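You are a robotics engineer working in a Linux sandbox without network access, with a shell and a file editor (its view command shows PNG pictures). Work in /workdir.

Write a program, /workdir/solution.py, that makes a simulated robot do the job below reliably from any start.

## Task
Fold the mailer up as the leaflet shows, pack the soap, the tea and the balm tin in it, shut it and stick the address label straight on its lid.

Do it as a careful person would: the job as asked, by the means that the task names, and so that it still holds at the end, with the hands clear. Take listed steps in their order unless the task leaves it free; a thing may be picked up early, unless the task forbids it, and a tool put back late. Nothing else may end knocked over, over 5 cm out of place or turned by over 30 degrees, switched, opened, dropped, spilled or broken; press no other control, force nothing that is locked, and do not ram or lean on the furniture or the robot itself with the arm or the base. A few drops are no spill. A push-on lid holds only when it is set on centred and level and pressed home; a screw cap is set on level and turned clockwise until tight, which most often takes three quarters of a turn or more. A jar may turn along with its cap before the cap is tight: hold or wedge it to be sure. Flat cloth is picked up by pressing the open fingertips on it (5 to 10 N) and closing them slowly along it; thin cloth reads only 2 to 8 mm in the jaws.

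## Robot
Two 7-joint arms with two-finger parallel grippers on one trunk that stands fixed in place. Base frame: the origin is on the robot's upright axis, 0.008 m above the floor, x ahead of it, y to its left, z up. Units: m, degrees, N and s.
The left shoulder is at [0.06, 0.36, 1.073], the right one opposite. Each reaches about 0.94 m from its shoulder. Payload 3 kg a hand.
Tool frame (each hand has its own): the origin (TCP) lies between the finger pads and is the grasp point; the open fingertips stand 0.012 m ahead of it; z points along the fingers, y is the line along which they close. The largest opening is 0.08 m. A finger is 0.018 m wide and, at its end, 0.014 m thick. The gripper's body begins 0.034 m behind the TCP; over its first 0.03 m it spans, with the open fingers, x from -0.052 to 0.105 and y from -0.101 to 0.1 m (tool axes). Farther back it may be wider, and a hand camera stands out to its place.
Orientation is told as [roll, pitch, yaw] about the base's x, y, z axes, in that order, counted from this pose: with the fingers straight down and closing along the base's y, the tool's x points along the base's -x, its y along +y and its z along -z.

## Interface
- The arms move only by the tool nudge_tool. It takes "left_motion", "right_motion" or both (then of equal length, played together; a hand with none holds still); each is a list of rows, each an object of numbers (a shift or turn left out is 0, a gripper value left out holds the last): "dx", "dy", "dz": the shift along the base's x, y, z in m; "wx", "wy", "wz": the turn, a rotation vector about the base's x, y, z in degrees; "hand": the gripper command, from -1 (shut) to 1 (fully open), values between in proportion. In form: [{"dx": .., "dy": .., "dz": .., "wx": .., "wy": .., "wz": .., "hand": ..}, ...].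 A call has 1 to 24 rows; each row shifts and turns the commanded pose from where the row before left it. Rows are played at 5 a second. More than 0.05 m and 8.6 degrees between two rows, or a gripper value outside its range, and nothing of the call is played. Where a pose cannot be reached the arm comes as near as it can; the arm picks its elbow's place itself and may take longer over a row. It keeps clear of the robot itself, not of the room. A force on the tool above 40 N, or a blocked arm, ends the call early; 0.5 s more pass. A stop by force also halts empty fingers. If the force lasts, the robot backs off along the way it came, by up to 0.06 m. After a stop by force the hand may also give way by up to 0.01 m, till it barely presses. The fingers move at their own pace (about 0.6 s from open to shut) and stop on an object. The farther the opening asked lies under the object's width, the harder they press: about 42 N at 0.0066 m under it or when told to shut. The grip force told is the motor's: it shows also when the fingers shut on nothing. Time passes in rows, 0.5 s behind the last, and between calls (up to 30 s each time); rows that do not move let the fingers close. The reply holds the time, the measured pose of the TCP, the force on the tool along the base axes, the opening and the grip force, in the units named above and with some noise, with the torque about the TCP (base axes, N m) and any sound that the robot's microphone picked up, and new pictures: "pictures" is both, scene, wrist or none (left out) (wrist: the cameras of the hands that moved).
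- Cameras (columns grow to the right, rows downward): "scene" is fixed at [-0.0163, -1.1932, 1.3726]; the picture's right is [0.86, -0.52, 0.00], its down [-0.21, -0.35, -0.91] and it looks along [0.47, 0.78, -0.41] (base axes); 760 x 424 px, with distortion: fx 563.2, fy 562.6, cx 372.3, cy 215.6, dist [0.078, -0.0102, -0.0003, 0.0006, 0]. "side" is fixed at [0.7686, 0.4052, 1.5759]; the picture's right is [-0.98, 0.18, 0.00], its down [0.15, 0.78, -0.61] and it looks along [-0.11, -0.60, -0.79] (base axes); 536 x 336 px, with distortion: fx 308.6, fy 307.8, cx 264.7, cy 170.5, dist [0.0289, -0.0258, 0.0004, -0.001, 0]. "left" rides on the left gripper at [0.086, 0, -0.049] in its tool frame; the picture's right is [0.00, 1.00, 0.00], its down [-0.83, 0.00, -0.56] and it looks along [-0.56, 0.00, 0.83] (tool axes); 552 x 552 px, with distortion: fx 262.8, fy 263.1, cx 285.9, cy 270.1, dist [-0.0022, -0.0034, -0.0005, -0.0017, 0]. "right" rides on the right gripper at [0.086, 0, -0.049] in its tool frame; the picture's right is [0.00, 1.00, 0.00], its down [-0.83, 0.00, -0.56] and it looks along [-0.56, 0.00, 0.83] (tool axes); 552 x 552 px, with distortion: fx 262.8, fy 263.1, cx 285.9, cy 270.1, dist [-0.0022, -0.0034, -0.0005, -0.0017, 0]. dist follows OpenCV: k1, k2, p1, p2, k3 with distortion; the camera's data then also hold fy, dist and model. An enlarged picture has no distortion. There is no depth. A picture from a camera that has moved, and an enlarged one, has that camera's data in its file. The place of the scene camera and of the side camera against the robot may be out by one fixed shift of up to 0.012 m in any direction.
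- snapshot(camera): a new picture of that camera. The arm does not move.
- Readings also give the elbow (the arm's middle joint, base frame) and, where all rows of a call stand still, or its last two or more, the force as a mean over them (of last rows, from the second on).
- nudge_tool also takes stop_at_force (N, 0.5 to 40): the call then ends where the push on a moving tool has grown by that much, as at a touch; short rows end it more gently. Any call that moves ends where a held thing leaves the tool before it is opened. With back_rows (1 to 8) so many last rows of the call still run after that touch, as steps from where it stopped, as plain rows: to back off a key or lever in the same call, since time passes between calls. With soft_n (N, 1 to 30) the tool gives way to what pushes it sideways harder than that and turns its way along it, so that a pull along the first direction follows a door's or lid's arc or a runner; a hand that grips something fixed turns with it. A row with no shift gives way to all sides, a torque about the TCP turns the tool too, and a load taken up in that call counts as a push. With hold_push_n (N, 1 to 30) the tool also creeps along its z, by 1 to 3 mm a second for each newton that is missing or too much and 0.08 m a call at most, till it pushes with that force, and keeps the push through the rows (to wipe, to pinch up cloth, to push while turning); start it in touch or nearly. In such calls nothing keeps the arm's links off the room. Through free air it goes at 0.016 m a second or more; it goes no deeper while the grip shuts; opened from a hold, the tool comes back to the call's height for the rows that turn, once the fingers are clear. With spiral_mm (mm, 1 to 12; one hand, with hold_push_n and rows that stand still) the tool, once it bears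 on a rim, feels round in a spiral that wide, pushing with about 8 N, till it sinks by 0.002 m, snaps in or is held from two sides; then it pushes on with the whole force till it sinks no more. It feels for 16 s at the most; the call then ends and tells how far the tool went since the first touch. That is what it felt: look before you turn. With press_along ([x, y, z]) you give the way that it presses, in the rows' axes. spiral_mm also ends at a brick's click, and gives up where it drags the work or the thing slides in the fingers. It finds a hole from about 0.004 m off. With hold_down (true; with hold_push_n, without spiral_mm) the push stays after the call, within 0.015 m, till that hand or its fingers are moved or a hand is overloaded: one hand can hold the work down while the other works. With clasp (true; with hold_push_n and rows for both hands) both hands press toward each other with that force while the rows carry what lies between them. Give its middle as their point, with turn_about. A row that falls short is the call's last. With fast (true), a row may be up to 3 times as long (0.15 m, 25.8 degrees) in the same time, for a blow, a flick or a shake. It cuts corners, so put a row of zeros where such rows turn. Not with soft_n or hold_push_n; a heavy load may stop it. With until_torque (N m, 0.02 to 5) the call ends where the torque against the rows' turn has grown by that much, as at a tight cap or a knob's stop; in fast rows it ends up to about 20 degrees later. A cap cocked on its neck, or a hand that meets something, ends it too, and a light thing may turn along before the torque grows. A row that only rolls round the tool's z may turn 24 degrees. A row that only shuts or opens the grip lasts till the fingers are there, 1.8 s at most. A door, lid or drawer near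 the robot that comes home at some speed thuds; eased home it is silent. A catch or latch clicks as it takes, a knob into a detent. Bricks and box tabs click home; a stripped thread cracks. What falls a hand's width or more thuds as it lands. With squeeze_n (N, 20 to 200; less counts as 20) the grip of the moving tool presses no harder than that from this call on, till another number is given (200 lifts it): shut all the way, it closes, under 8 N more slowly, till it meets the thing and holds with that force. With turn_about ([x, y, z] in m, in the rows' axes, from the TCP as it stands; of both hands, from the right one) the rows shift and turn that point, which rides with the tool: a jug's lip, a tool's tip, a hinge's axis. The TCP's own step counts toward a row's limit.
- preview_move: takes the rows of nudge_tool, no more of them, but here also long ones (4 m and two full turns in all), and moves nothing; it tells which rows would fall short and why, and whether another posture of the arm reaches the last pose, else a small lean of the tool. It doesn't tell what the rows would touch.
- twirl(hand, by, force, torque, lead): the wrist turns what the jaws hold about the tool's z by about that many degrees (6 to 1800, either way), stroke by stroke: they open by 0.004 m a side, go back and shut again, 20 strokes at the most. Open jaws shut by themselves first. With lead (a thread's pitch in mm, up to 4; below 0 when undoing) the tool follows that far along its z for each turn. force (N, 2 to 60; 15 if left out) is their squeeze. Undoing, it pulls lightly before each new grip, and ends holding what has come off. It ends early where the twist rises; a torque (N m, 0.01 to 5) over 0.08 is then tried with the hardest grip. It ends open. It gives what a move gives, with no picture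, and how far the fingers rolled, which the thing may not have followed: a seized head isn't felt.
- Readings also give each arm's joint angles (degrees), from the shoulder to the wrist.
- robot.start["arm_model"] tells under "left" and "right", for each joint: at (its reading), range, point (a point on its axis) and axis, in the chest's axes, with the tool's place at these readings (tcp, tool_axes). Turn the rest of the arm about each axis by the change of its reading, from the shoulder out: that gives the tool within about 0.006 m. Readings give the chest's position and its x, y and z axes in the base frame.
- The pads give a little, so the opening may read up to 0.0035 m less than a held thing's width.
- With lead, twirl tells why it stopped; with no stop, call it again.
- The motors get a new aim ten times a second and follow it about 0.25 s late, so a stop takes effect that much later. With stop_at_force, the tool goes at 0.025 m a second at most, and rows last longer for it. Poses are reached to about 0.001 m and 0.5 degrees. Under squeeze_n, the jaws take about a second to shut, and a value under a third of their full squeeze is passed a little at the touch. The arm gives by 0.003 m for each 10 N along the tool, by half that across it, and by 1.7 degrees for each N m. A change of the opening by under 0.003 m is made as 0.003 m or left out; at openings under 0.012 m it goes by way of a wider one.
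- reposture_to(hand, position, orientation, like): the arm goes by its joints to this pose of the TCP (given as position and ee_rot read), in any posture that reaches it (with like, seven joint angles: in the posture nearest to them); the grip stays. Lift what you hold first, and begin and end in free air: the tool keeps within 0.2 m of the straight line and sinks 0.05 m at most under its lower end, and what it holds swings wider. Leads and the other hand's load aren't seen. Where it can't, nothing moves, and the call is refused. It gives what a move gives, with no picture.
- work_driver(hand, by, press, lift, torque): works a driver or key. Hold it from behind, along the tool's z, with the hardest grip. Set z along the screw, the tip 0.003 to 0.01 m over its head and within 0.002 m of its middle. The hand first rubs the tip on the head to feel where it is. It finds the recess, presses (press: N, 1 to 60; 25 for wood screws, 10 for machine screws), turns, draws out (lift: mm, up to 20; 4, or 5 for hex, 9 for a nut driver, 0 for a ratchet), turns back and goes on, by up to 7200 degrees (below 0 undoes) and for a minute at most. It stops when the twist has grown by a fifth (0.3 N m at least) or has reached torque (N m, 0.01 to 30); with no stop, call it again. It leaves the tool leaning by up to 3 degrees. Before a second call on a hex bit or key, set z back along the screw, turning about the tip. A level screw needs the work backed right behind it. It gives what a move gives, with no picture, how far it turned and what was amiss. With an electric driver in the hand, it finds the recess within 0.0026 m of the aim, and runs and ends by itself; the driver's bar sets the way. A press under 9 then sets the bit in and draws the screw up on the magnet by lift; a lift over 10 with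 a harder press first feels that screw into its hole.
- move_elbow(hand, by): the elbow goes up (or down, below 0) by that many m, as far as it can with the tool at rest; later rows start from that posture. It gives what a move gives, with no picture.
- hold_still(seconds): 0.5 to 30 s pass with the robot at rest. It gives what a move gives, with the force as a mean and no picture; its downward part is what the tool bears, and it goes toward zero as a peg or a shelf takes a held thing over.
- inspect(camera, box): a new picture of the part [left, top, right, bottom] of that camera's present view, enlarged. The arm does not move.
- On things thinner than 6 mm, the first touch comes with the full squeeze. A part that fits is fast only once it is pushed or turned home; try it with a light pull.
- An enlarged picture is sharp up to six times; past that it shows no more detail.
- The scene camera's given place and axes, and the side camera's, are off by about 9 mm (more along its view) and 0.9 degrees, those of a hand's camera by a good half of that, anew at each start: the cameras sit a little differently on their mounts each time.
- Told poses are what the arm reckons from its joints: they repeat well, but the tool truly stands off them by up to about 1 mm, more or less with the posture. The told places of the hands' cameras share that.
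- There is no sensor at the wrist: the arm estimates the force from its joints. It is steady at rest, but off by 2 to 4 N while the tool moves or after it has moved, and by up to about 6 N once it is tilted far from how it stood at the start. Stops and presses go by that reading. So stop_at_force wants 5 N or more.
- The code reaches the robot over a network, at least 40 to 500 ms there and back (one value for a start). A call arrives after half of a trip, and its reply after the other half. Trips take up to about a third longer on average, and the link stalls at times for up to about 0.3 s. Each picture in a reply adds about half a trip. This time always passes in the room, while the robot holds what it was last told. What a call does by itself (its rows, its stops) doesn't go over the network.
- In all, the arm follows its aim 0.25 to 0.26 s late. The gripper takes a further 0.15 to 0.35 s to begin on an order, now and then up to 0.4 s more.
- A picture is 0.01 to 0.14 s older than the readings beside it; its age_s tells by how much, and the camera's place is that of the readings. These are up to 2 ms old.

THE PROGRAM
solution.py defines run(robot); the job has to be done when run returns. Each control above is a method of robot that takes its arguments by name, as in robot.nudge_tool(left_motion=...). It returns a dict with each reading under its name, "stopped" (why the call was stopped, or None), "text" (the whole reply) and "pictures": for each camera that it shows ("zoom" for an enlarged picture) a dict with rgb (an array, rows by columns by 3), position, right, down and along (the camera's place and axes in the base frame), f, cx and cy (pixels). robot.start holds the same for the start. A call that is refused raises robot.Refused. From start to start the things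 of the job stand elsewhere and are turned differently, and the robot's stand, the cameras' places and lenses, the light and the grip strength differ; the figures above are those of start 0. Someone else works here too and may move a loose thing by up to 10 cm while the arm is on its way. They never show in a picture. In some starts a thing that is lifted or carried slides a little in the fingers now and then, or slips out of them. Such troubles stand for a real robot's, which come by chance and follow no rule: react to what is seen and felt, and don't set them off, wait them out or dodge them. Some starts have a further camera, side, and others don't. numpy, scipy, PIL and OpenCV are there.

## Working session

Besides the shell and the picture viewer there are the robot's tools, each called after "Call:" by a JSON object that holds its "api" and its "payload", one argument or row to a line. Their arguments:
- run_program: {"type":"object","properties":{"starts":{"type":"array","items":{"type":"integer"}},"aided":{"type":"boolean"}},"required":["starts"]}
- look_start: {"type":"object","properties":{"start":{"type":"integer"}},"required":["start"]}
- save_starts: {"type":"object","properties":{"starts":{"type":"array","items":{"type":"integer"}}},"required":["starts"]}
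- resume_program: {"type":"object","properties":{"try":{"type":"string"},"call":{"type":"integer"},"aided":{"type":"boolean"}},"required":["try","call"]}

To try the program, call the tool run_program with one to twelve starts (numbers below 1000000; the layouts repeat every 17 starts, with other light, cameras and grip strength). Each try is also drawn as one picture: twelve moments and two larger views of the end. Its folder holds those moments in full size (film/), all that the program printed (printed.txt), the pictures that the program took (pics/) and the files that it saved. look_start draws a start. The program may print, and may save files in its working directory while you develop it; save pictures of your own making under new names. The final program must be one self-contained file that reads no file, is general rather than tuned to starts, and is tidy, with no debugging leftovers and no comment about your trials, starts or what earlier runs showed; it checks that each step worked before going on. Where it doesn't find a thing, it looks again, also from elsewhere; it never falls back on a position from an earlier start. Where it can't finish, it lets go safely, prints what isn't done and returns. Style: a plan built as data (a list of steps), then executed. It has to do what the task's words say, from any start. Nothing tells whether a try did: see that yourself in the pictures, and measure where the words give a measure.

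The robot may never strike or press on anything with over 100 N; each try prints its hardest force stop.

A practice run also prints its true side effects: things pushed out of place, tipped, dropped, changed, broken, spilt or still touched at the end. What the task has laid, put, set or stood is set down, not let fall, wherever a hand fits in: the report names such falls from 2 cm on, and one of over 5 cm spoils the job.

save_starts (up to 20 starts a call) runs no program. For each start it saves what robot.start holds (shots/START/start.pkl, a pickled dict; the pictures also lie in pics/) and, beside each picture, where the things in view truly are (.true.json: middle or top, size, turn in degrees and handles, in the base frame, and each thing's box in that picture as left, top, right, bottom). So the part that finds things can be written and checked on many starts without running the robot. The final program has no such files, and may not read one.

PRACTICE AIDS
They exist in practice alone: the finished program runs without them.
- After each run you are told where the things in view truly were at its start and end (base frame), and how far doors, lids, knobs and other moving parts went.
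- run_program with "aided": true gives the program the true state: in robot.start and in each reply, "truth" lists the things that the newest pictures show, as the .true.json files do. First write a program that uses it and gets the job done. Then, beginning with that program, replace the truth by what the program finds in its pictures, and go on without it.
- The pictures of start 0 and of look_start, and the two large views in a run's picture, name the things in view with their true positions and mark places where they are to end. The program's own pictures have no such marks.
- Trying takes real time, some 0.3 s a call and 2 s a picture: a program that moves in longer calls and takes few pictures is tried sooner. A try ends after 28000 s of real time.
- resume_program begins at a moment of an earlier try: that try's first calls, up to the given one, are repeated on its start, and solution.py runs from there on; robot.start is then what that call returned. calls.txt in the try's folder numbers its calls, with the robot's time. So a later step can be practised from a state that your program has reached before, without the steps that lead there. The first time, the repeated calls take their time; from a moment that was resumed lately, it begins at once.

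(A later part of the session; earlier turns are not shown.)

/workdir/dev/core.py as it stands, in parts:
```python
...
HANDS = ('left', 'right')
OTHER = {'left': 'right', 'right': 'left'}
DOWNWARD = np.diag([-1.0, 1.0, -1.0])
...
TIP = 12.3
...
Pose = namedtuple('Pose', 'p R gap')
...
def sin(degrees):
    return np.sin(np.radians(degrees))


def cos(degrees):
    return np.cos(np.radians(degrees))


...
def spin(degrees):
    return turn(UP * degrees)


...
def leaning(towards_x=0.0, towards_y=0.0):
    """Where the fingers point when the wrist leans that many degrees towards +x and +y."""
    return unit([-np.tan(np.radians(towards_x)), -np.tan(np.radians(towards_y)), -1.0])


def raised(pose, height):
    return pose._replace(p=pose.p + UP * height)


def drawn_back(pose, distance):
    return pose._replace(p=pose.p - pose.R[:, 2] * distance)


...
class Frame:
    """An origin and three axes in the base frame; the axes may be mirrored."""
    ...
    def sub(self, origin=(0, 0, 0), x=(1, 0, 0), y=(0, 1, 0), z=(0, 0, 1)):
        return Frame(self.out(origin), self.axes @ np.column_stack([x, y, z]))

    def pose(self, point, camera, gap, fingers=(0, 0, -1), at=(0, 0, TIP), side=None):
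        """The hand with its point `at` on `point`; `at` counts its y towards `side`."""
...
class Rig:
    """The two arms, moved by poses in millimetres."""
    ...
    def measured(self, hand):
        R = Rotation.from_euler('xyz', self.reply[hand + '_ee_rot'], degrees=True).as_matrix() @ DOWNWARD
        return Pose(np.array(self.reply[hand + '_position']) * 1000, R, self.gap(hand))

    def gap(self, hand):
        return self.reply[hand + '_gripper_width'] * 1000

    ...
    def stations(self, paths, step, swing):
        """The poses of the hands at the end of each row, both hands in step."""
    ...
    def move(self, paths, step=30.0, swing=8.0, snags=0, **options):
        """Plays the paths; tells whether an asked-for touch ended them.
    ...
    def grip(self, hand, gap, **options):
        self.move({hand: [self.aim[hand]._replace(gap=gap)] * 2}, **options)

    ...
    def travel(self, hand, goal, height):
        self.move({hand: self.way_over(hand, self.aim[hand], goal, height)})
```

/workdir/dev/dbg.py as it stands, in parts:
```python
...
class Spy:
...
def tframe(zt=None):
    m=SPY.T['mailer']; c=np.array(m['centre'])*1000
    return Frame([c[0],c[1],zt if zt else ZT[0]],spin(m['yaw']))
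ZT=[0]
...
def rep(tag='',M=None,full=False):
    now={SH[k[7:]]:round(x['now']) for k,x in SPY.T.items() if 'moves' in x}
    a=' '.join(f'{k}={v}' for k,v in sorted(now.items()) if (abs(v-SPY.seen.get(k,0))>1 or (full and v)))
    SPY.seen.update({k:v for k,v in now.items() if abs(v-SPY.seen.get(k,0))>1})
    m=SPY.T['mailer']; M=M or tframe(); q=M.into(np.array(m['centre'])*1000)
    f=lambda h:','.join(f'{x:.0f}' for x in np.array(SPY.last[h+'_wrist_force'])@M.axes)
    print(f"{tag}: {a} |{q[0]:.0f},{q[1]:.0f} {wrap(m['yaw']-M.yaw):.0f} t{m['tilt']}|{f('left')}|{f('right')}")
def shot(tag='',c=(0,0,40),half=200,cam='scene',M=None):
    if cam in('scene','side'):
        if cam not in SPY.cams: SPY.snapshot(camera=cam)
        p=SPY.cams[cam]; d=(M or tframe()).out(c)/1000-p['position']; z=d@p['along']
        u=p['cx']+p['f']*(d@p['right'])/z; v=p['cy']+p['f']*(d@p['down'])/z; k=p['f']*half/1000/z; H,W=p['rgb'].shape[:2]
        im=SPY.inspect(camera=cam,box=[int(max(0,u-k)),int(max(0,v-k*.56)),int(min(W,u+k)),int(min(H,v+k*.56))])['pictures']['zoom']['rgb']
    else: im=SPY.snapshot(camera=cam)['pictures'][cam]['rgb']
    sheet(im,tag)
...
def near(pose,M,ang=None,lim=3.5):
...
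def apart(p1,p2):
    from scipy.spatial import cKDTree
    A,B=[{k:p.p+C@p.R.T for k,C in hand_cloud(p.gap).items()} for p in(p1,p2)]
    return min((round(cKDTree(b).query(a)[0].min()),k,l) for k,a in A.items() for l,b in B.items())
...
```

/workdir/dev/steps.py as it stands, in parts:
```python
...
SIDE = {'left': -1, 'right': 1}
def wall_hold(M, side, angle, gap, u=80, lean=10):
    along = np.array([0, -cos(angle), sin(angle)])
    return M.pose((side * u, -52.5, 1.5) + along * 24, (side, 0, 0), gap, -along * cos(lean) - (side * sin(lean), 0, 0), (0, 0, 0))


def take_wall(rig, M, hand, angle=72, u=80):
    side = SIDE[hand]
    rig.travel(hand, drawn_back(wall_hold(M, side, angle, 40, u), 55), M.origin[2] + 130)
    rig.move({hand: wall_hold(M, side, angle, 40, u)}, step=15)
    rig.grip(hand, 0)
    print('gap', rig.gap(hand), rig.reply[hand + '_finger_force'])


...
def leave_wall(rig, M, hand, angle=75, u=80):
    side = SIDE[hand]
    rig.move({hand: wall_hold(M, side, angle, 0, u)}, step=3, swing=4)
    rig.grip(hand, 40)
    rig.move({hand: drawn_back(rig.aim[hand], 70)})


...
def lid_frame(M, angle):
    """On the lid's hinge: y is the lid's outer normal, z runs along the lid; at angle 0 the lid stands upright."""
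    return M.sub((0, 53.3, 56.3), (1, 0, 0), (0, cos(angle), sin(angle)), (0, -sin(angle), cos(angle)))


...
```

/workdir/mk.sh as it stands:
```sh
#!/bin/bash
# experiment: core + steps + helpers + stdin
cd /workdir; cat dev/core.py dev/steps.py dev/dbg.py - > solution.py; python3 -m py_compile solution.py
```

```bash
cd /workdir && cat dev/steps.py && cat /tmp/e.py
```

```text
def press_on(rig, hand, pose, depth=9.0):
    """Sets the fingertips on the board and presses it to the table."""
    rig.move({hand: raised(pose, 7)})
    if rig.bear(hand, pose, -UP, depth) is None:
        raise Trouble('nothing to hold down was felt')


def prise_up(rig, hand, edge, reach, top, camera=(0, -1, 0), gap=60, bite=5.5):
    """Lifts a flat flap by the friction of one pad on its cut edge; `edge` has x pointing away from the flap."""
    def pad(out, height, lean):
        return edge.pose((out, 0, height), camera, gap, leaning(lean), (0, gap / 2, TIP), side=(1, 0, 0))

    start = pad(8, 0, 3.5)
    rig.travel(hand, raised(start, 8), edge.origin[2] + 130)
    floor = -rig.bear(hand, start, -UP, 2.5) - 0.5
    met = rig.bear(hand, pad(0, floor, 3.5), -edge.axes[:, 0], bite - 1)
    rep(f'in {floor:.1f} {met}')
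    heights = np.linspace(0, 1, 9)[1:] ** 1.4 * top
    rig.move({hand: [pad(np.sqrt((reach - bite - met) ** 2 - height ** 2) - reach, floor + height, min(25, 3.5 + 0.4 * height))
                     for height in heights]})
    rep(f'up')
    rig.move({hand: [pad(np.sqrt((reach - bite) ** 2 - height ** 2) - reach, floor + height, min(25, 3.5 + 0.4 * height))
                     for height in heights[:2:-1]] + [pad(10, top * 0.3, 15)]})
    rep('off')


def flat_hold(M, u, v, lean):
    return M.pose((u, v, 3), (0, np.sign(lean), 0), 60, leaning(0, lean), (9, 0, TIP))


def fold_front(rig, M, A, B):
    zt = M.origin[2]
    rig.travel(A, raised(flat_hold(M, 0, 75, 25), 30), zt + 150)
    press_on(rig, A, flat_hold(M, 0, 75, 25), 10)
    prise_up(rig, B, M.sub((22, -106.6, 0), (0, -1, 0), (1, 0, 0)), 155, 90)
    H = M.sub((0, -52.5, 1.5), (0, -1, 0), (1, 0, 0))

    def tip(out, height):
        return H.pose((out, 22, height), (1, 0, 0), 50, leaning(29), (-8.5, 0, TIP))

    def push(angle):
        return tip(42 * cos(angle) + 1.5 * sin(angle), max(9.5, 42 * sin(angle) - 1.5 * cos(angle)))

    rig.travel(B, tip(75, 12), zt + 100)
    rig.move({B: tip(48, 9.5)})
    rig.move({A: [raised(rig.aim[A], 35), raised(flat_hold(M, -22, 10, 25), 25)]}, step=10)
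    press_on(rig, A, flat_hold(M, -22, 10, 25), 10)
    rig.move({B: [push(angle) for angle in [*range(15, 76, 10), *range(65, 14, -10)]]})
    rep('F1')
    rig.move({A: [raised(rig.aim[A], 25), raised(flat_hold(M, -22, 28, 28), 15)]}, step=10)
    press_on(rig, A, flat_hold(M, -22, 28, 28), 10)
    rig.move({B: [push(angle) for angle in range(20, 151, 10)]})
    rep('F2')
    rig.move({B: [push(angle) for angle in range(140, 49, -10)]})
    rig.move({hand: raised(rig.aim[hand], 120) for hand in HANDS})
    rep('F')


HALF_OUTLINE = [(0, -96), (12, -106.6), (99, -106.6), (122, -103.5), (147.3, -89), (147.3, -53.5), (216.7, -46), (216.7, 46),
                (147.3, 53.5), (147.3, 89), (122, 103.5), (92.3, 107.3), (121, 128), (137, 153), (137, 185), (86.5, 204),
                (86.5, 236), (80, 251), (65, 257)]
OUTLINE = np.float32(HALF_OUTLINE + [(-u, v) for u, v in HALF_OUTLINE[:0:-1]])


def drag_blank(rig, look, spot, yaw, edge):
    """Slides the flat blank under two fingertips till its middle lies on the spot."""
    for _ in range(12):
        M = look()
        middle = M.out((0, 50, 3))
        shift, angle = np.append(spot - middle[:2], 0), wrap(yaw - M.yaw)
        print('drag', shift, angle)
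        if np.linalg.norm(shift) < 12 and abs(angle) < 5:
            return
        sweep = np.clip(angle * 1.3, -70, 70)
        paths = {}
        for hand, side in zip(HANDS, (1, -1)):
            way = spin(-sweep / 2) @ (0, side, 0)
            radius = max(r for r in range(50, 150, 5) if r == 50 or (
                cv2.pointPolygonTest(OUTLINE, tuple(M.into(middle + way * r)[:2]), True) > 24 and (middle + way * r)[0] > edge + 20))
            paths[hand] = [Frame(middle + shift * 1.1 * part, spin(sweep * (part - 0.5))).pose(
                (0, side * radius, -3), (0, side, 0), 16, leaning(-10, side * 10), (9, 21, TIP), (-1, 0, 0)) for part in np.linspace(0, 1, 9)]
        rig.move({hand: rig.way_over(hand, rig.aim[hand], raised(path[0], 15), M.origin[2] + 70) for hand, path in paths.items()})
        rig.move({hand: path[0] for hand, path in paths.items()}, step=4)
        rig.move(paths, step=12)
        rig.move({hand: raised(path[-1], 30) for hand, path in paths.items()}, step=10)


def fold_back(rig, M, A, B):
    zt = M.origin[2]
    H = M.sub((0, 52.5, 1.5), (0, 1, 0), (1, 0, 0))

    def push(angle, reach, lean, behind=0.0, give=0.0):
        point = (reach * cos(angle) + (1.5 - give) * sin(angle), 0, reach * sin(angle) - (1.5 - give) * cos(angle))
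        return H.pose(point, (1, 0, 0), 50, leaning(lean), (-8.5, 0, TIP - behind))

    def over(angle, firm=1):
        return push(angle, np.interp(angle, (100, 125), (62, 50)), np.interp(angle, (80, 100, 150), (50, 44, 25)),
                    give=firm * np.interp(angle, (100, 135, 150), (2, 7, 13)))

    rig.travel(A, push(6, 230, 30, 14), zt + 150)
    hold = flat_hold(M, 0, -28, -27)
    rig.travel(B, drawn_back(hold, 10), zt + 150)
    press_on(rig, B, hold, 11)
    rep('held', M)
    rig.move({A: [push(angle, 204, np.interp(angle, (10, 40), (30, 46)), 14) for angle in [6, *range(10, 45, 7)]] + [push(angle, 190, 46) for angle in range(50, 100, 7)]})
    rig.move({A: push(99, 62, 44)}, step=15)
    rep('down', M)
    rig.move({A: [over(angle) for angle in range(105, 141, 5)]})
    rep('over', M)
    rig.move({A: [over(angle, 0.3) for angle in range(136, 79, -8)] + [push(35, 110, 40)]}, step=15)
    rep('rest', M)
    rig.move({B: [raised(hold, 5), drawn_back(hold, 100)]}, step=15)


SIDE = {'left': -1, 'right': 1}


def wall_hold(M, side, angle, gap, u=80, lean=10):
    along = np.array([0, -cos(angle), sin(angle)])
    return M.pose((side * u, -52.5, 1.5) + along * 24, (side, 0, 0), gap, -along * cos(lean) - (side * sin(lean), 0, 0), (0, 0, 0))


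def take_wall(rig, M, hand, angle=72, u=80):
    side = SIDE[hand]
    rig.travel(hand, drawn_back(wall_hold(M, side, angle, 40, u), 55), M.origin[2] + 130)
    rig.move({hand: wall_hold(M, side, angle, 40, u)}, step=15)
    rig.grip(hand, 0)
    print('gap', rig.gap(hand), rig.reply[hand + '_finger_force'])


def brace_wall(rig, M, hand, angle=85, u=80):
    rig.move({hand: raised(wall_hold(M, SIDE[hand], angle, 0, u), -6)}, step=3, swing=4)


def leave_wall(rig, M, hand, angle=75, u=80):
    side = SIDE[hand]
    rig.move({hand: wall_hold(M, side, angle, 0, u)}, step=3, swing=4)
    rig.grip(hand, 40)
    rig.move({hand: drawn_back(rig.aim[hand], 70)})


def fold_ear(rig, M, hand, end, wall, first=0):
    E = M.sub((SIDE[hand] * 100, end * 52.5, 1.5), (SIDE[hand], 0, 0), (0, end, 0))

    def push(angle, off=0.0):
        point = (32 * cos(angle) + (1.5 + off) * sin(angle), 30 * cos(wall) / sin(wall) - 32 * sin(angle) + (10.5 + off) * np.clip(3 * cos(angle), -1, 1), 26)
        forward = np.interp(angle, (35, 70, 110, 150), (0, 26, 26, 14)) * (end > 0)
        return E.pose(point, (0, -end, 0), 44, leaning(15, -forward), (0, -36, TIP), (1, 0, 0))

    rig.travel(hand, push(first, 14), M.origin[2] + 85)
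    rep('at ear', M)
    rig.move({hand: [push(angle) for angle in range(first, 61, 10)]})
    rep('60 ' + near(rig.measured(hand), tframe(), lim=2), M)
    rig.move({hand: [push(angle) for angle in range(70, 181, 10)]})
    rep('in', M)
    rig.move({hand: [push(angle) for angle in range(165, 59, -15)]})
    rep('rest', M)


def lift_side(rig, M, hand, wall):
    side, holder = SIDE[hand], OTHER[hand]
    S = M.sub((side * 103.3, 0, 1.5), (side, 0, 0), (0, 1, 0))

    def pad(angle, out=0):
        return S.pose((115.5 * cos(angle) + out, -4, 115.5 * sin(angle)), (0, -1, 0), 36, leaning(25, -8 * min(1, angle / 60)), (0, 18, 0), (1, 0, 0))

    rig.travel(hand, pad(10, 25), M.origin[2] + 80)
    rig.move({holder: [wall_hold(M, -side, wall, 0), raised(wall_hold(M, -side, wall - 6, 0), 24)]}, step=8)
    rep('lifted', M)
    rig.move({hand: pad(10)}, step=10)
    rep('under', M)
    rig.move({holder: wall_hold(M, -side, wall, 0)}, step=8)
    brace_wall(rig, M, holder, 89)
    rep('down', M)
    rig.move({hand: [pad(angle) for angle in range(20, 101, 10)]})
    rep('up', M)
    rig.move({hand: [pad(angle) for angle in range(90, 39, -10)] + [pad(30, 35)]})
    rep('rest', M)


def roll_side(rig, M, hand):
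    side = SIDE[hand]
    S = M.sub((side * 103.3, 0, 1.5), (side, 0, 0), (0, 1, 0))

    def finger(out, height, gap, lean, y):
        return S.pose((out, -8, height), (0, -1, 0), gap, leaning(lean, -np.interp(height, (20, 40), (2, 8))), (0, y, TIP), (1, 0, 0))

    def shove(out, height, gap=20):
        return finger(out, height, gap, 20, -gap / 2 - 14)

    def straddle(out, height, gap, lean):
        return finger(out, height, gap, lean, -gap / 2)

    def pinch(width, lean, height=15):
        return finger(1.5, height, 0, lean, width / 2)

    def st(t): rep(f"{t} {rig.gap(hand):.1f} {rig.reply[hand+'_finger_force']} {fine(*[hand[0].upper()+k for k in 'OTI'])} {apart(rig.measured('left'),rig.measured('right'))[0]}",M)
    rig.travel(hand, shove(125, 45), M.origin[2] + 110)
    rig.move({hand: [shove(100 * cos(a), 100 * sin(a)) for a in range(30, 91, 10)]})
    rig.move({hand: [shove(-40 * sin(a), 58 + 40 * cos(a), 60) for a in (0, 20, 40, 60, 80)] + [straddle(*q) for q in ((-38, 60, 60, 20), (-38, 47, 60, 20), (-34, 35, 60, 15))]}, step=8)
    st('over')
    rig.move({hand: [straddle(*q) for q in ((-34, 35, 44, 15), (-27, 24, 36, 12), (-23, 18, 28, 9))]}, step=5)
    st('down')
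    for width, lean in ((24, 9), (19, 15), (15, 20), (13, 10), (11, 4), (10, 0)):
        rig.move({hand: pinch(width, lean)}, swing=2); st(lean)
    for height in (10, 6):
        rig.move({hand: pinch(10, 0, height)}, step=2); st(f'h{height}')
    print(SPY.n)
    rig.move({hand: pinch(10, 0)}, step=3)
    rig.grip(hand, 40)
    rig.move({hand: [finger(18, 15, 40, 10, 20), finger(30, 85, 40, 10, 20)]}); st('end')


def ear_hold(M, side, angle, gap):
    along, inward = np.array([0, cos(angle), sin(angle)]), np.array([0, -sin(angle), cos(angle)])
    return M.pose((side * 100, 52.5, 1.5) + along * 28 + inward * 30, (0, -1, 0), gap, leaning(0, 60 - angle), (0, 0, 0))


def raise_back(rig, M, hand):
    side = SIDE[hand]
    rig.travel(hand, ear_hold(M, side, 66, 40), M.origin[2] + 90)
    rig.grip(hand, 0)
    rig.move({hand: [ear_hold(M, side, angle, 0) for angle in (75, 85, 92)]})
    rep('pulled', M)
    rig.move({hand: [ear_hold(M, side, angle, 0) for angle in (88, 84, 80)]})
    rig.grip(hand, 40)
    rig.move({hand: raised(rig.aim[hand], 60)})
    rep('raised', M)


def corner_hold(M, side, angle, gap, press=0.0, splay=12):
    v = 52.5 - 22 * sin(angle) + 51 * cos(angle)
    point = (side * (100 + 84 * sin(splay)), v, 1.5 + 22 * cos(angle) + 51 * sin(angle) - press)
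    along = np.array([side * sin(splay), cos(splay), 0])
    return M.pose(point, -along, gap, -along * sin(10) - UP * cos(10), (-44, 0, -40))


def lid_frame(M, angle):
    """On the lid's hinge: y is the lid's outer normal, z runs along the lid; at angle 0 the lid stands upright."""
    return M.sub((0, 53.3, 56.3), (1, 0, 0), (0, cos(angle), sin(angle)), (0, -sin(angle), cos(angle)))


def fold_flap(rig, hand, C, reach, lean, M):
    """Bends a flap of the lid over, then pinches it flat so that it springs back square.

    In C the flap starts along z and folds towards -y.
    """
    camera, fingers = (1, 0, 0), leaning(lean)
    corner = 9 if lean else 0

    def hold(angle, gap):
        flap = C.sub(y=(0, cos(angle), sin(angle)), z=(0, -sin(angle), cos(angle)))
        return flap.pose((0, 0, 30), camera, gap, fingers, (0, 0, 0))

    def sweep(angle):
        point = (0, -reach * sin(angle) + 1.5 * cos(angle), reach * cos(angle) + 1.5 * sin(angle))
        return C.pose(point, camera, 42, fingers, (corner, np.interp(angle, (60, 100), (30, 21)), TIP), (0, -1, 0))

    def pinch(width, gap, height=-29):
        return C.pose((0, 1.5, height), camera, gap, fingers, (corner, width / 2, TIP), (0, 1, 0))

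    rig.travel(hand, drawn_back(hold(0, 70), 45), M.origin[2] + 230)
    rig.move({hand: hold(0, 70)})
    rig.grip(hand, 0); rep(f'pinched {rig.gap(hand)}', M)
    rig.move({hand: [hold(angle, 0) for angle in range(8, 97, 8)]}); rep(f'bent {rig.gap(hand)} {apart(rig.measured("left"),rig.measured("right"))}', M)
    rig.move({hand: [hold(angle, 0) for angle in range(88, 47, -8)]})
    rig.grip(hand, 40)
    rig.move({hand: drawn_back(hold(48, 40), 50)}); rep('let go', M)
    rig.move({hand: [drawn_back(sweep(45), 35), drawn_back(sweep(45), 15)]})
    rig.move({hand: [sweep(angle) for angle in range(45, 136, 9)]}, step=8); rep('swept', M)
    rig.move({hand: [pinch(28, 28, -26), pinch(18, 18), pinch(8, 0)]}, step=4)
    rig.grip(hand, 0); rep(f'flat {rig.gap(hand)}', M)
    rig.move({hand: [pinch(26, 30), pinch(56, 62), pinch(56, 62, 25)]}, step=8); rep('rest', M)


def fold_tuck(rig, M, hand, lid=-19):
    side = SIDE[hand]
    fold_flap(rig, hand, lid_frame(M, lid).sub((side * 40, 0, 101.8), (side, 0, 0)), 35, 0, M)


def fold_wing(rig, M, hand, lid=-19):
    side = SIDE[hand]
    fold_flap(rig, hand, lid_frame(M, lid).sub((side * 92.3, 0, 60), (0, 0, 1), (0, 1, 0), (side, 0, 0)), 33, 20, M)
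def run(robot):
    rig=Rig(Spy(robot)); ZT[0]=731.6
    M=tframe()
    take_wall(rig,M,'left',88,70)
    M=Frame([570,0,ZT[0]],spin(-90)); rig.move({'left':wall_hold(M,-1,88,0,70)},step=8)
    brace_wall(rig,M,'left',88,70)
    fold_tuck(rig,M,'right',-15); print(SPY.n)
    fold_wing(rig,M,'right'); print(SPY.n)
    rep('end',M,True)
    shot('w', M=M,c=(0,0,90)); shot('s',M=M,cam='side')
```

```bash
cd /workdir && ls runs | tail -3 && ls runs/065_start15 runs/065_start15/film && cat runs/065_start15/printed.txt && tail -12 runs/065_start15/calls.txt | cut -c1-200
```

```text
063_start15
064_start15
065_start15
runs/065_start15:
calls.txt
film
film.png
printed.txt
solution.py

runs/065_start15/film:
00_312s.png
01_312s.png
02_329s.png
03_329s.png
04_329s.png
05_329s.png
06_347s.png
07_347s.png
08_347s.png
09_347s.png
10_347s.png
11_347s.png
gap 2.9 21.2
pinched 2.9: B=90 F=89 LI=99 LO=90 LT=80 Lid=-16 RI=96 RO=90 RT=84 |0,1 0 t1|-3,-1,17|2,-0,2
bent 2.9 (31, 'dark', 'dark'): Lid=-13 Tk=94 |1,2 0 t0|0,4,13|-1,-3,3
let go: Lid=-17 Tk=47 |1,2 0 t1|0,3,13|-0,-1,0
swept: Lid=-14 Tk=95 |1,2 0 t0|-1,5,16|5,1,36
  >>15 stopped in row 3 (right hand): the force on the tool passed its limit at 42 N (the readings are from after the stop); the commande
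Traceback (most recent call last):
  File "solution.py", line 615, in run
    fold_tuck(rig,M,'right',-15); print(SPY.n)
    ~~~~~~~~~^^^^^^^^^^^^^^^^^^^
  File "solution.py", line 493, in fold_tuck
    fold_flap(rig, hand, lid_frame(M, lid).sub((side * 40, 0, 101.8), (side, 0, 0)), 35, 0, M)
    ~~~~~~~~~^^^^^^^^^^^^^^^^^^^^^^^^^^^^^^^^^^^^^^^^^^^^^^^^^^^^^^^^^^^^^^^^^^^^^^^^^^^^^^^^^
  File "solution.py", line 486, in fold_flap
    rig.move({hand: [pinch(28, 28, -26), pinch(18, 18), pinch(8, 0)]}, step=4)
    ~~~~~~~~^^^^^^^^^^^^^^^^^^^^^^^^^^^^^^^^^^^^^^^^^^^^^^^^^^^^^^^^^^^^^^^^^^
  File "solution.py", line 169, in move
    raise Trouble(reason)
<run_path>.Trouble: stopped in row 3 (right hand): the force on the tool passed its limit at 42 N (the readings are from after the stop); the commanded pose is now the measured one
159 323.9 s nudge_tool
160 325.1 s nudge_tool
161 329.0 s nudge_tool
162 330.2 s nudge_tool
163 332.9 s nudge_tool
164 336.1 s nudge_tool
165 338.0 s nudge_tool
166 339.5 s nudge_tool
167 340.6 s nudge_tool
168 342.6 s nudge_tool
169 346.2 s nudge_tool
170 347.4 s nudge_tool
```

View /workdir/runs/065_start15/film.png

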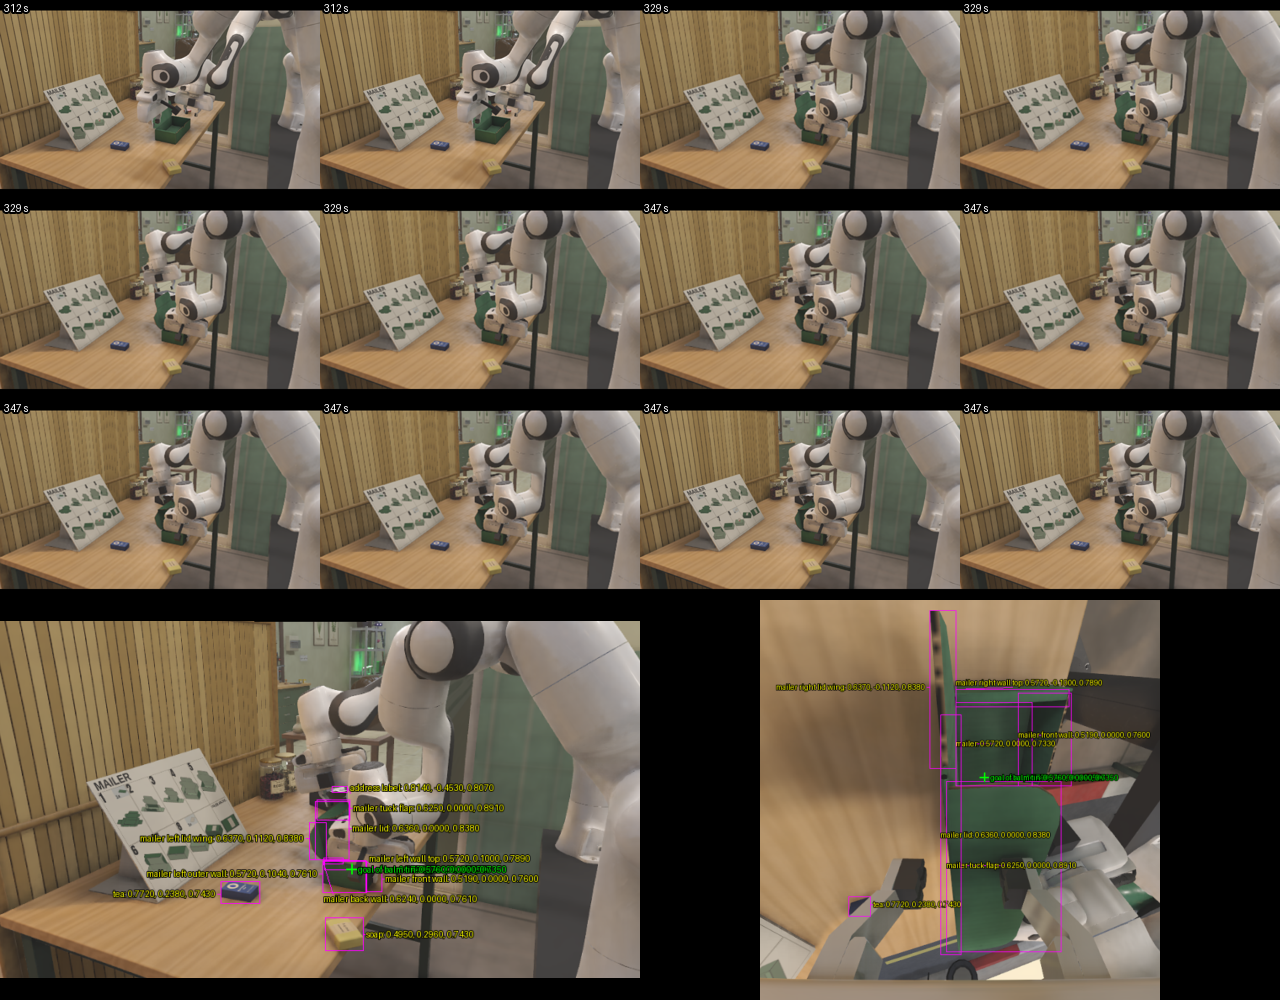

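```bash
cd /workdir && python3 -c "
import json,glob
seen={}
for f in glob.glob('shots/*/pics/*.true.json'):
    d=json.load(open(f))
    L=d if isinstance(d,list) else d.get('things') or d
    for t in L:
        if 'moves' in t: seen[t['name']]=t
for k,t in seen.items(): print(k,{a:b for a,b in t.items() if a not in('name','box','centre','size','foot_top_z','yaw','tilt')})
"; grep -o "Tk=[0-9-]*" -h runs/*/printed.txt | sort | uniq -c;  grep -o "[LR]W=[0-9-]*" -h runs/*/printed.txt | sort | uniq -c
```

```text
mailer left inner wall {'handles': [[0.609, 0.18, 0.748]], 'moves': 'turns', 'axis': [1.0, -0.01, 0.0], 'pivot': [0.608, 0.134, 0.748], 'now': 0.0, 'shut_open': [90.0, 0.0]}
mailer right lid wing {'handles': [[0.42, -0.319, 0.744]], 'moves': 'turns', 'axis': [0.44, 0.9, 0.0], 'pivot': [0.46, -0.324, 0.744], 'now': 0.0, 'shut_open': [90.0, 0.0]}
mailer left wall top {'moves': 'turns', 'axis': [1.0, -0.01, 0.0], 'pivot': [0.608, 0.127, 0.748], 'now': 0.0, 'shut_open': [90.0, 0.0]}
mailer left outer wall {'moves': 'turns', 'axis': [1.0, -0.01, 0.0], 'pivot': [0.607, 0.072, 0.748], 'now': -0.0, 'shut_open': [90.0, 0.0]}
mailer right back ear {'handles': [[0.679, -0.172, 0.748]], 'moves': 'turns', 'axis': [-1.0, 0.01, 0.0], 'pivot': [0.686, -0.132, 0.748], 'now': 0.0, 'shut_open': [90.0, 0.0]}
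mailer left back ear {'handles': [[0.683, 0.108, 0.748]], 'moves': 'turns', 'axis': [1.0, -0.01, 0.0], 'pivot': [0.688, 0.068, 0.748], 'now': 0.0, 'shut_open': [90.0, 0.0]}
mailer left front ear {'handles': [[0.484, -0.09, 0.751]], 'moves': 'turns', 'axis': [0.36, 0.93, 0.0], 'pivot': [0.52, -0.111, 0.751], 'now': -0.0, 'shut_open': [90.0, 0.0]}
mailer tuck flap {'handles': [[0.732, 0.161, 0.751]], 'moves': 'turns', 'axis': [0.93, -0.36, 0.0], 'pivot': [0.718, 0.124, 0.751], 'now': -0.0, 'shut_open': [90.0, 0.0]}
mailer right front ear {'handles': [[0.53, -0.171, 0.748]], 'moves': 'turns', 'axis': [-1.0, 0.01, 0.0], 'pivot': [0.524, -0.13, 0.748], 'now': -0.0, 'shut_open': [90.0, 0.0]}
mailer left lid wing {'handles': [[0.778, 0.097, 0.748]], 'moves': 'turns', 'axis': [1.0, -0.01, 0.0], 'pivot': [0.764, 0.059, 0.748], 'now': 0.0, 'shut_open': [90.0, 0.0]}
mailer front wall {'moves': 'turns', 'axis': [-0.93, 0.36, 0.0], 'pivot': [0.623, -0.12, 0.751], 'now': -0.0, 'shut_open': [90.0, 0.0]}
mailer right outer wall {'moves': 'turns', 'axis': [-1.0, 0.01, 0.0], 'pivot': [0.605, -0.134, 0.748], 'now': -0.0, 'shut_open': [90.0, 0.0]}
mailer right wall top {'moves': 'turns', 'axis': [-1.0, 0.01, 0.0], 'pivot': [0.604, -0.189, 0.748], 'now': 0.0, 'shut_open': [90.0, 0.0]}
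mailer right inner wall {'handles': [[0.604, -0.242, 0.748]], 'moves': 'turns', 'axis': [-1.0, 0.01, 0.0], 'pivot': [0.604, -0.196, 0.748], 'now': 0.0, 'shut_open': [90.0, 0.0]}
mailer back wall {'moves': 'turns', 'axis': [0.72, -0.69, 0.0], 'pivot': [0.534, 0.009, 0.751], 'now': -0.0, 'shut_open': [90.0, 0.0]}
mailer lid {'moves': 'turns', 'axis': [0.93, -0.36, 0.0], 'pivot': [0.681, 0.029, 0.751], 'now': -0.0, 'shut_open': [90.0, 0.0]}
      1 Tk=-1
      1 Tk=-2
      1 Tk=-3
      6 Tk=1
      1 Tk=105
      4 Tk=2
      2 Tk=3
      1 Tk=4
      2 Tk=47
      2 Tk=58
      1 Tk=93
      1 Tk=94
      1 Tk=95
      1 Tk=96
     17 LW=-1
      3 LW=-2
     11 LW=1
      1 LW=2
      5 RW=-1
     12 RW=-2
      2 RW=45
      1 RW=75
      1 RW=8
      1 RW=81
```

```bash
cd /workdir && python3 - <<'E'
s=open('dev/steps.py').read()
i=s.index('def fold_flap')
s=s[:i]+'''def side_hold(M, hand, gap, v=-15, height=38):
    return M.pose((SIDE[hand] * 100, v, height), (0, -1, 0), gap, leaning(0, -28))


def take_side(rig, M, hand):
    rig.travel(hand, drawn_back(side_hold(M, hand, 44), 45), M.origin[2] + 130)
    rig.move({hand: side_hold(M, hand, 44)}, step=15)
    rig.grip(hand, 0)
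    print('side gap', rig.gap(hand))
    rig.move({hand: raised(rig.aim[hand], -5)}, step=3)


def leave_side(rig, M, hand):
    rig.move({hand: side_hold(M, hand, 0)}, step=3)
    rig.grip(hand, 44)
    rig.move({hand: drawn_back(rig.aim[hand], 70)})


def fold_flap(rig, hand, C, reach, lean, M):
    """Bends a flap of the lid over, then pinches it flat so that it springs back square.

    In C the flap starts along z and folds towards -y.
    """
    camera, fingers = (1, 0, 0), leaning(lean)
    corner = 9 if lean else 0

    def hold(angle, gap):
        flap = C.sub(y=(0, cos(angle), sin(angle)), z=(0, -sin(angle), cos(angle)))
        return flap.pose((0, 0, 30), camera, gap, fingers, (0, 0, 0))

    def sweep(angle):
        point = (0, -reach * sin(angle) + 1.5 * cos(angle), reach * cos(angle) + 1.5 * sin(angle))
        return C.pose(point, camera, 38, fingers, (corner, np.interp(angle, (60, 100), (28, 19)), TIP), (0, -1, 0))

    def pinch(width, gap, height=-29):
        return C.pose((0, 1.5, height), camera, gap, fingers, (corner, width / 2, TIP), (0, 1, 0))

    def st(t): rep(f"{t} {rig.gap(hand):.1f} {apart(rig.measured('left'),rig.measured('right'))[0]} {near(rig.measured(OTHER[hand]),tframe(),lim=-0.9)}",M)
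    rig.travel(hand, drawn_back(hold(0, 70), 45), M.origin[2] + 230)
    rig.move({hand: hold(0, 70)})
    rig.grip(hand, 0); st('pinched')
    rig.move({hand: [hold(angle, 0) for angle in range(8, 97, 8)]}); st('bent')
    rig.move({hand: [hold(angle, 0) for angle in range(88, 47, -8)]})
    rig.grip(hand, 38)
    rig.move({hand: drawn_back(hold(48, 38), 50)}); st('let go')
    rig.move({hand: [drawn_back(sweep(45), 35), drawn_back(sweep(45), 15)]})
    rig.move({hand: [sweep(angle) for angle in range(45, 109, 9)]}, step=8); st('swept')
    rig.move({hand: [pinch(34, 34, -17), pinch(28, 28, -24)]}, step=4); st('135')
    rig.move({hand: [pinch(18, 18), pinch(8, 0)]}, step=4)
    rig.grip(hand, 0); st('flat')
    rig.move({hand: [pinch(26, 30), pinch(56, 62), pinch(56, 62, 25)]}, step=8); st('rest')


def fold_tuck(rig, M, hand, lid=-19):
    side = SIDE[hand]
    fold_flap(rig, hand, lid_frame(M, lid).sub((side * 58, 0, 101.8), (side, 0, 0)), 35, 0, M)


def fold_wing(rig, M, hand, lid=-19):
    side = SIDE[hand]
    fold_flap(rig, hand, lid_frame(M, lid).sub((side * 92.3, 0, 60), (0, 0, 1), (0, 1, 0), (side, 0, 0)), 33, 20, M)
'''
open('dev/steps.py','w').write(s)
E
cat > /tmp/e.py <<'E'
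def run(robot):
    rig=Rig(Spy(robot)); ZT[0]=731.6
    M=tframe()
    take_wall(rig,M,'left',88,70)
    M=Frame([570,0,ZT[0]],spin(-90)); rig.move({'left':wall_hold(M,-1,88,0,70)},step=8)
    leave_wall(rig,M,'left',88,70); print(SPY.n)
    M=tframe()
    take_side(rig,M,'left')
    fold_tuck(rig,M,'right',-15); print(SPY.n)
    fold_wing(rig,M,'right',-15); print(SPY.n)
    rep('end',M,True)
    shot('w', M=M,c=(0,0,90)); shot('s',M=M,cam='side')
E
./mk.sh < /tmp/e.py
```

```text
(no output)
```

Call:
{"api": "resume_program", "payload": {
  "try": "063_start15",
  "call": 155,
  "aided": true
}}

```text
start 15: the program ran to its end; ended at 398 s after 42 calls; force stops 0; side effects: order box left side is still touched; order box left inner is still touched; picture: runs/066_start15/film.png
truly, at the start (base frame, m): mailer middle [0.647, -0.155, 0.733], turned -1.0 degrees; soap middle [0.563, 0.153, 0.743], turned -77.0 degrees; mailer inside top [0.648, -0.151, 0.735], turned -1.0 degrees; tea middle [0.764, 0.209, 0.743], turned -60.0 degrees; balm tin middle [0.639, -0.331, 0.742], turned 17.0 degrees; address label middle [0.814, -0.453, 0.807], turned -118.0 degrees; mailer left front ear middle [0.524, -0.232, 0.733], turned to -0.0 degrees (shut 90.0, open 0.0); mailer left inner wall middle [0.455, -0.153, 0.733], turned to -0.0 degrees (shut 90.0, open 0.0); mailer left wall top middle [0.486, -0.153, 0.733], turned to -0.0 degrees (shut 90.0, open 0.0); mailer left outer wall middle [0.516, -0.153, 0.733], turned to -0.0 degrees (shut 90.0, open 0.0); mailer left lid wing middle [0.538, 0.005, 0.733], turned to 0.0 degrees (shut 90.0, open 0.0); mailer left back ear middle [0.526, -0.075, 0.733], turned to 0.0 degrees (shut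 90.0, open 0.0); mailer front wall middle [0.646, -0.235, 0.733], turned to -0.0 degrees (shut 90.0, open 0.0); mailer tuck flap middle [0.651, 0.078, 0.733], turned to -0.0 degrees (shut 90.0, open 0.0); mailer lid middle [0.65, 0.003, 0.733], turned to -0.0 degrees (shut 90.0, open 0.0); mailer back wall middle [0.649, -0.075, 0.733], turned to -0.0 degrees (shut 90.0, open 0.0)
truly, at the end (base frame, m): mailer middle [0.57, 0.0, 0.733], turned -90.0 degrees; soap middle [0.495, 0.296, 0.743], turned -45.0 degrees; mailer inside top [0.574, 0.0, 0.735], turned -90.0 degrees; tea middle [0.772, 0.238, 0.743], turned -84.0 degrees; address label middle [0.814, -0.453, 0.807], turned -118.0 degrees; mailer left front ear middle [0.541, 0.1, 0.76], turned to 89.5 degrees (shut 90.0, open 0.0); mailer left wall top middle [0.571, 0.1, 0.789], turned to 80.6 degrees (shut 90.0, open 0.0); mailer left inner wall middle [0.571, 0.097, 0.762], turned to 99.8 degrees (shut 90.0, open 0.0); mailer left outer wall middle [0.571, 0.103, 0.761], turned to 89.7 degrees (shut 90.0, open 0.0); mailer right lid wing middle [0.617, -0.091, 0.843], turned to 95.0 degrees (shut 90.0, open 0.0); mailer right wall top middle [0.57, -0.101, 0.789], turned to 83.7 degrees (shut 90.0, open 0.0); mailer right back ear middle [0.6, -0.1, 0.759], turned to 89.5 degrees (shut 90.0, open 0.0); mailer right outer wall middle [0.57, -0.104, 0.761], turned to 89.5 degrees (shut 90.0, open 0.0); mailer right inner wall middle [0.57, -0.097, 0.762], turned to 95.5 degrees (shut 90.0, open 0.0); mailer left lid wing middle [0.637, 0.111, 0.838], turned to -1.2 degrees (shut 90.0, open 0.0); mailer front wall middle [0.518, 0.0, 0.76], turned to 89.5 degrees (shut 90.0, open 0.0)
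truly, parts that move: mailer left front ear turns from 90 (shut) to 0 (open) degrees: -0 at the start, -0 to 89.5 on the way, 89.5 at the end; mailer left inner wall turns from 90 (shut) to 0 (open) degrees: -0 at the start, -0 to 100 on the way, 99.8 at the end; mailer left wall top turns from 90 (shut) to 0 (open) degrees: -0 at the start, -0 to 80.6 on the way, 80.6 at the end; mailer left outer wall turns from 90 (shut) to 0 (open) degrees: -0 at the start, -0 to 90.4 on the way, 89.7 at the end; mailer left lid wing turns from 90 (shut) to 0 (open) degrees: 0 at the start, -1.2 to 0 on the way, -1.2 at the end; mailer left back ear turns from 90 (shut) to 0 (open) degrees: 0 at the start, 0 to 0 on the way, 0 at the end; mailer front wall turns from 90 (shut) to 0 (open) degrees: -0 at the start, -0 to 89.5 on the way, 89.5 at the end; mailer tuck flap turns from 90 (shut) to 0 (open) degrees: -0 at the start, -0 to 172 on the way, 94.7 at the end
gap 2.9 21.2
7
side gap 9.700000000000001
pinched 2.9 89 : B=90 F=89 LI=100 LO=90 LT=80 Lid=-15 RI=96 RO=90 RT=84 |0,0 0 t0|-3,-2,13|2,-0,-0
bent 2.9 4 : Tk=96 |1,1 0 t0|1,1,9|-3,-2,2
let go 37.9 38 : Lid=-18 Tk=50 |1,1 0 t0|-1,0,11|-2,-1,-1
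swept 38.2 67 : Lid=-10 Tk=102 |1,1 0 t0|-2,0,10|5,1,8
135 28.0 60 : Lid=-15 Tk=135 |1,1 0 t0|-2,-1,11|3,-0,6
flat 6.2 62 : Tk=172 |1,1 0 t0|-1,-0,9|2,-1,6
rest 62.4 81 : Tk=95 |1,1 0 t0|-2,-1,10|1,-1,-2
24
pinched 2.9 132 :  |1,1 0 t0|-2,-0,11|-1,0,-2
  >>29 right hand out of reach, approached as far as the arm can: row 12 (row 12: the arm would meet the other arm; short by 0.002 m and 
bent 2.9 1 : RW=92 |2,1 0 t1|1,2,8|0,-2,-2
let go 37.9 89 : RW=46 |1,1 0 t0|-2,1,10|-2,0,-1
swept 37.9 98 : Lid=-17 RW=102 |0,1 0 t1|-2,1,9|1,1,-2
135 28.1 88 : RW=130 |0,1 0 t1|-2,2,8|3,-1,-1
flat 5.7 97 : RW=172 |0,1 0 t1|-2,1,10|2,-2,-0
rest 61.7 120 : RW=95 |0,0 0 t0|-1,3,8|-2,-1,-1
38
end: B=90 F=90 LI=100 LO=90 LT=81 LW=-1 Lid=-16 RI=96 RO=90 RT=84 RW=95 Tk=95 |0,0 0 t0|-1,3,8|-2,-1,-1
```

```bash
cd /workdir
cat > dev/fake.py <<'E'
# offline replay: records the stations instead of moving
import sys
exec(open('/workdir/dev/core.py').read()+open('/workdir/dev/steps.py').read()+open('/workdir/dev/dbg.py').read())
from scipy.spatial import cKDTree
import functools
_cloud=functools.lru_cache(None)(hand_cloud)
def hand_cloud(gap): return _cloud(round(gap/4)*4)
class Fake(Rig):
    def __init__(s):
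        s.aim={'left':Pose(np.array([500.,300,1000]),DOWNWARD,80),'right':Pose(np.array([500.,-300,1000]),DOWNWARD,80)}; s.log=[]; s.tag=''; s.heard=''
        s.reply={'left_finger_force':0,'right_finger_force':0}
    def measured(s,h): return s.aim[h]
    def gap(s,h): return s.aim[h].gap
    def move(s,paths,step=30,swing=8,**k):
        paths={h:[p] if isinstance(p,Pose) else p for h,p in paths.items()}
        for st in s.stations(paths,20,8):
            s.aim.update(st); s.log.append((s.tag,dict(s.aim)))
    def worst(s,n=1):
        r=[]
        for i,(tag,a) in enumerate(s.log):
            if np.linalg.norm(a['left'].p-a['right'].p)<330: r.append((apart(a['left'],a['right']),i,tag))
        s.log=[]; return sorted(r)[:n]
def rep(*a,**k): pass
def tframe(): return Frame([570,0,731.6],spin(-90))
class SPY: T={}; n=0
E
cat > /tmp/o.py <<'E'
exec(open('/workdir/dev/fake.py').read())
M=tframe()
_near=near
near=lambda *a,**k:''
for hl in (28,36,42):
  def side_hold(M, hand, gap, v=-15, height=38): return M.pose((SIDE[hand] * 100, v, height), (0, -1, 0), gap, leaning(0, -hl))
  print(hl,_near(side_hold(M,'left',44),M,dict(F=90,B=90,LO=90,LT=82,LI=98,RO=90,RT=82,RI=98,Lid=-15,LFe=90,RFe=90,LBe=90,RBe=90),6))
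  for hand in HANDS:
    r=Fake(); r.aim[OTHER[hand]]=side_hold(M,OTHER[hand],10)
    fold_tuck(r,M,hand,-15); o=[r.worst()]
    for wl in (20,35):
        side=SIDE[hand]
        fold_flap(r, hand, lid_frame(M, -15).sub((side * 92.3, 0, 60), (0, 0, 1), (0, 1, 0), (side, 0, 0)), 33, wl, M); o.append(r.worst())
    print(hand,o)
E
sed -i 's/range(8, 97, 8)\]}); st(.bent.)/range(8, 89, 8)]}); st("bent")/; s/range(88, 47, -8)/range(80, 47, -8)/' dev/steps.py; time python3 /tmp/o.py
```

```text
28 
left [[((21, 'dark', 'body'), 33, '')], [((1, 'body', 'body'), 51, '')], [((11, 'body', 'body'), 29, '')]]
right [[((9, 'wrist', 'dark'), 33, '')], [((1, 'body', 'body'), 51, '')], [((5, 'wrist', 'wrist'), 29, '')]]
36 
left [[((27, 'body', 'body'), 32, '')], [((6, 'body', 'body'), 51, '')], [((25, 'body', 'body'), 28, '')]]
right [[((17, 'wrist', 'wrist'), 33, '')], [((4, 'body', 'body'), 51, '')], [((22, 'body', 'body'), 28, '')]]
42 f-/F 4 body/F 5 body/LO 6 body/LT 6
left [[((27, 'body', 'body'), 32, '')], [((16, 'body', 'body'), 51, '')], [((34, 'body', 'body'), 28, '')]]
right [[((21, 'wrist', 'wrist'), 33, '')], [((5, 'wrist', 'wrist'), 51, '')], [((32, 'body', 'body'), 28, '')]]
real	0m40.762s
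user	0m40.835s
sys	0m0.052s
```

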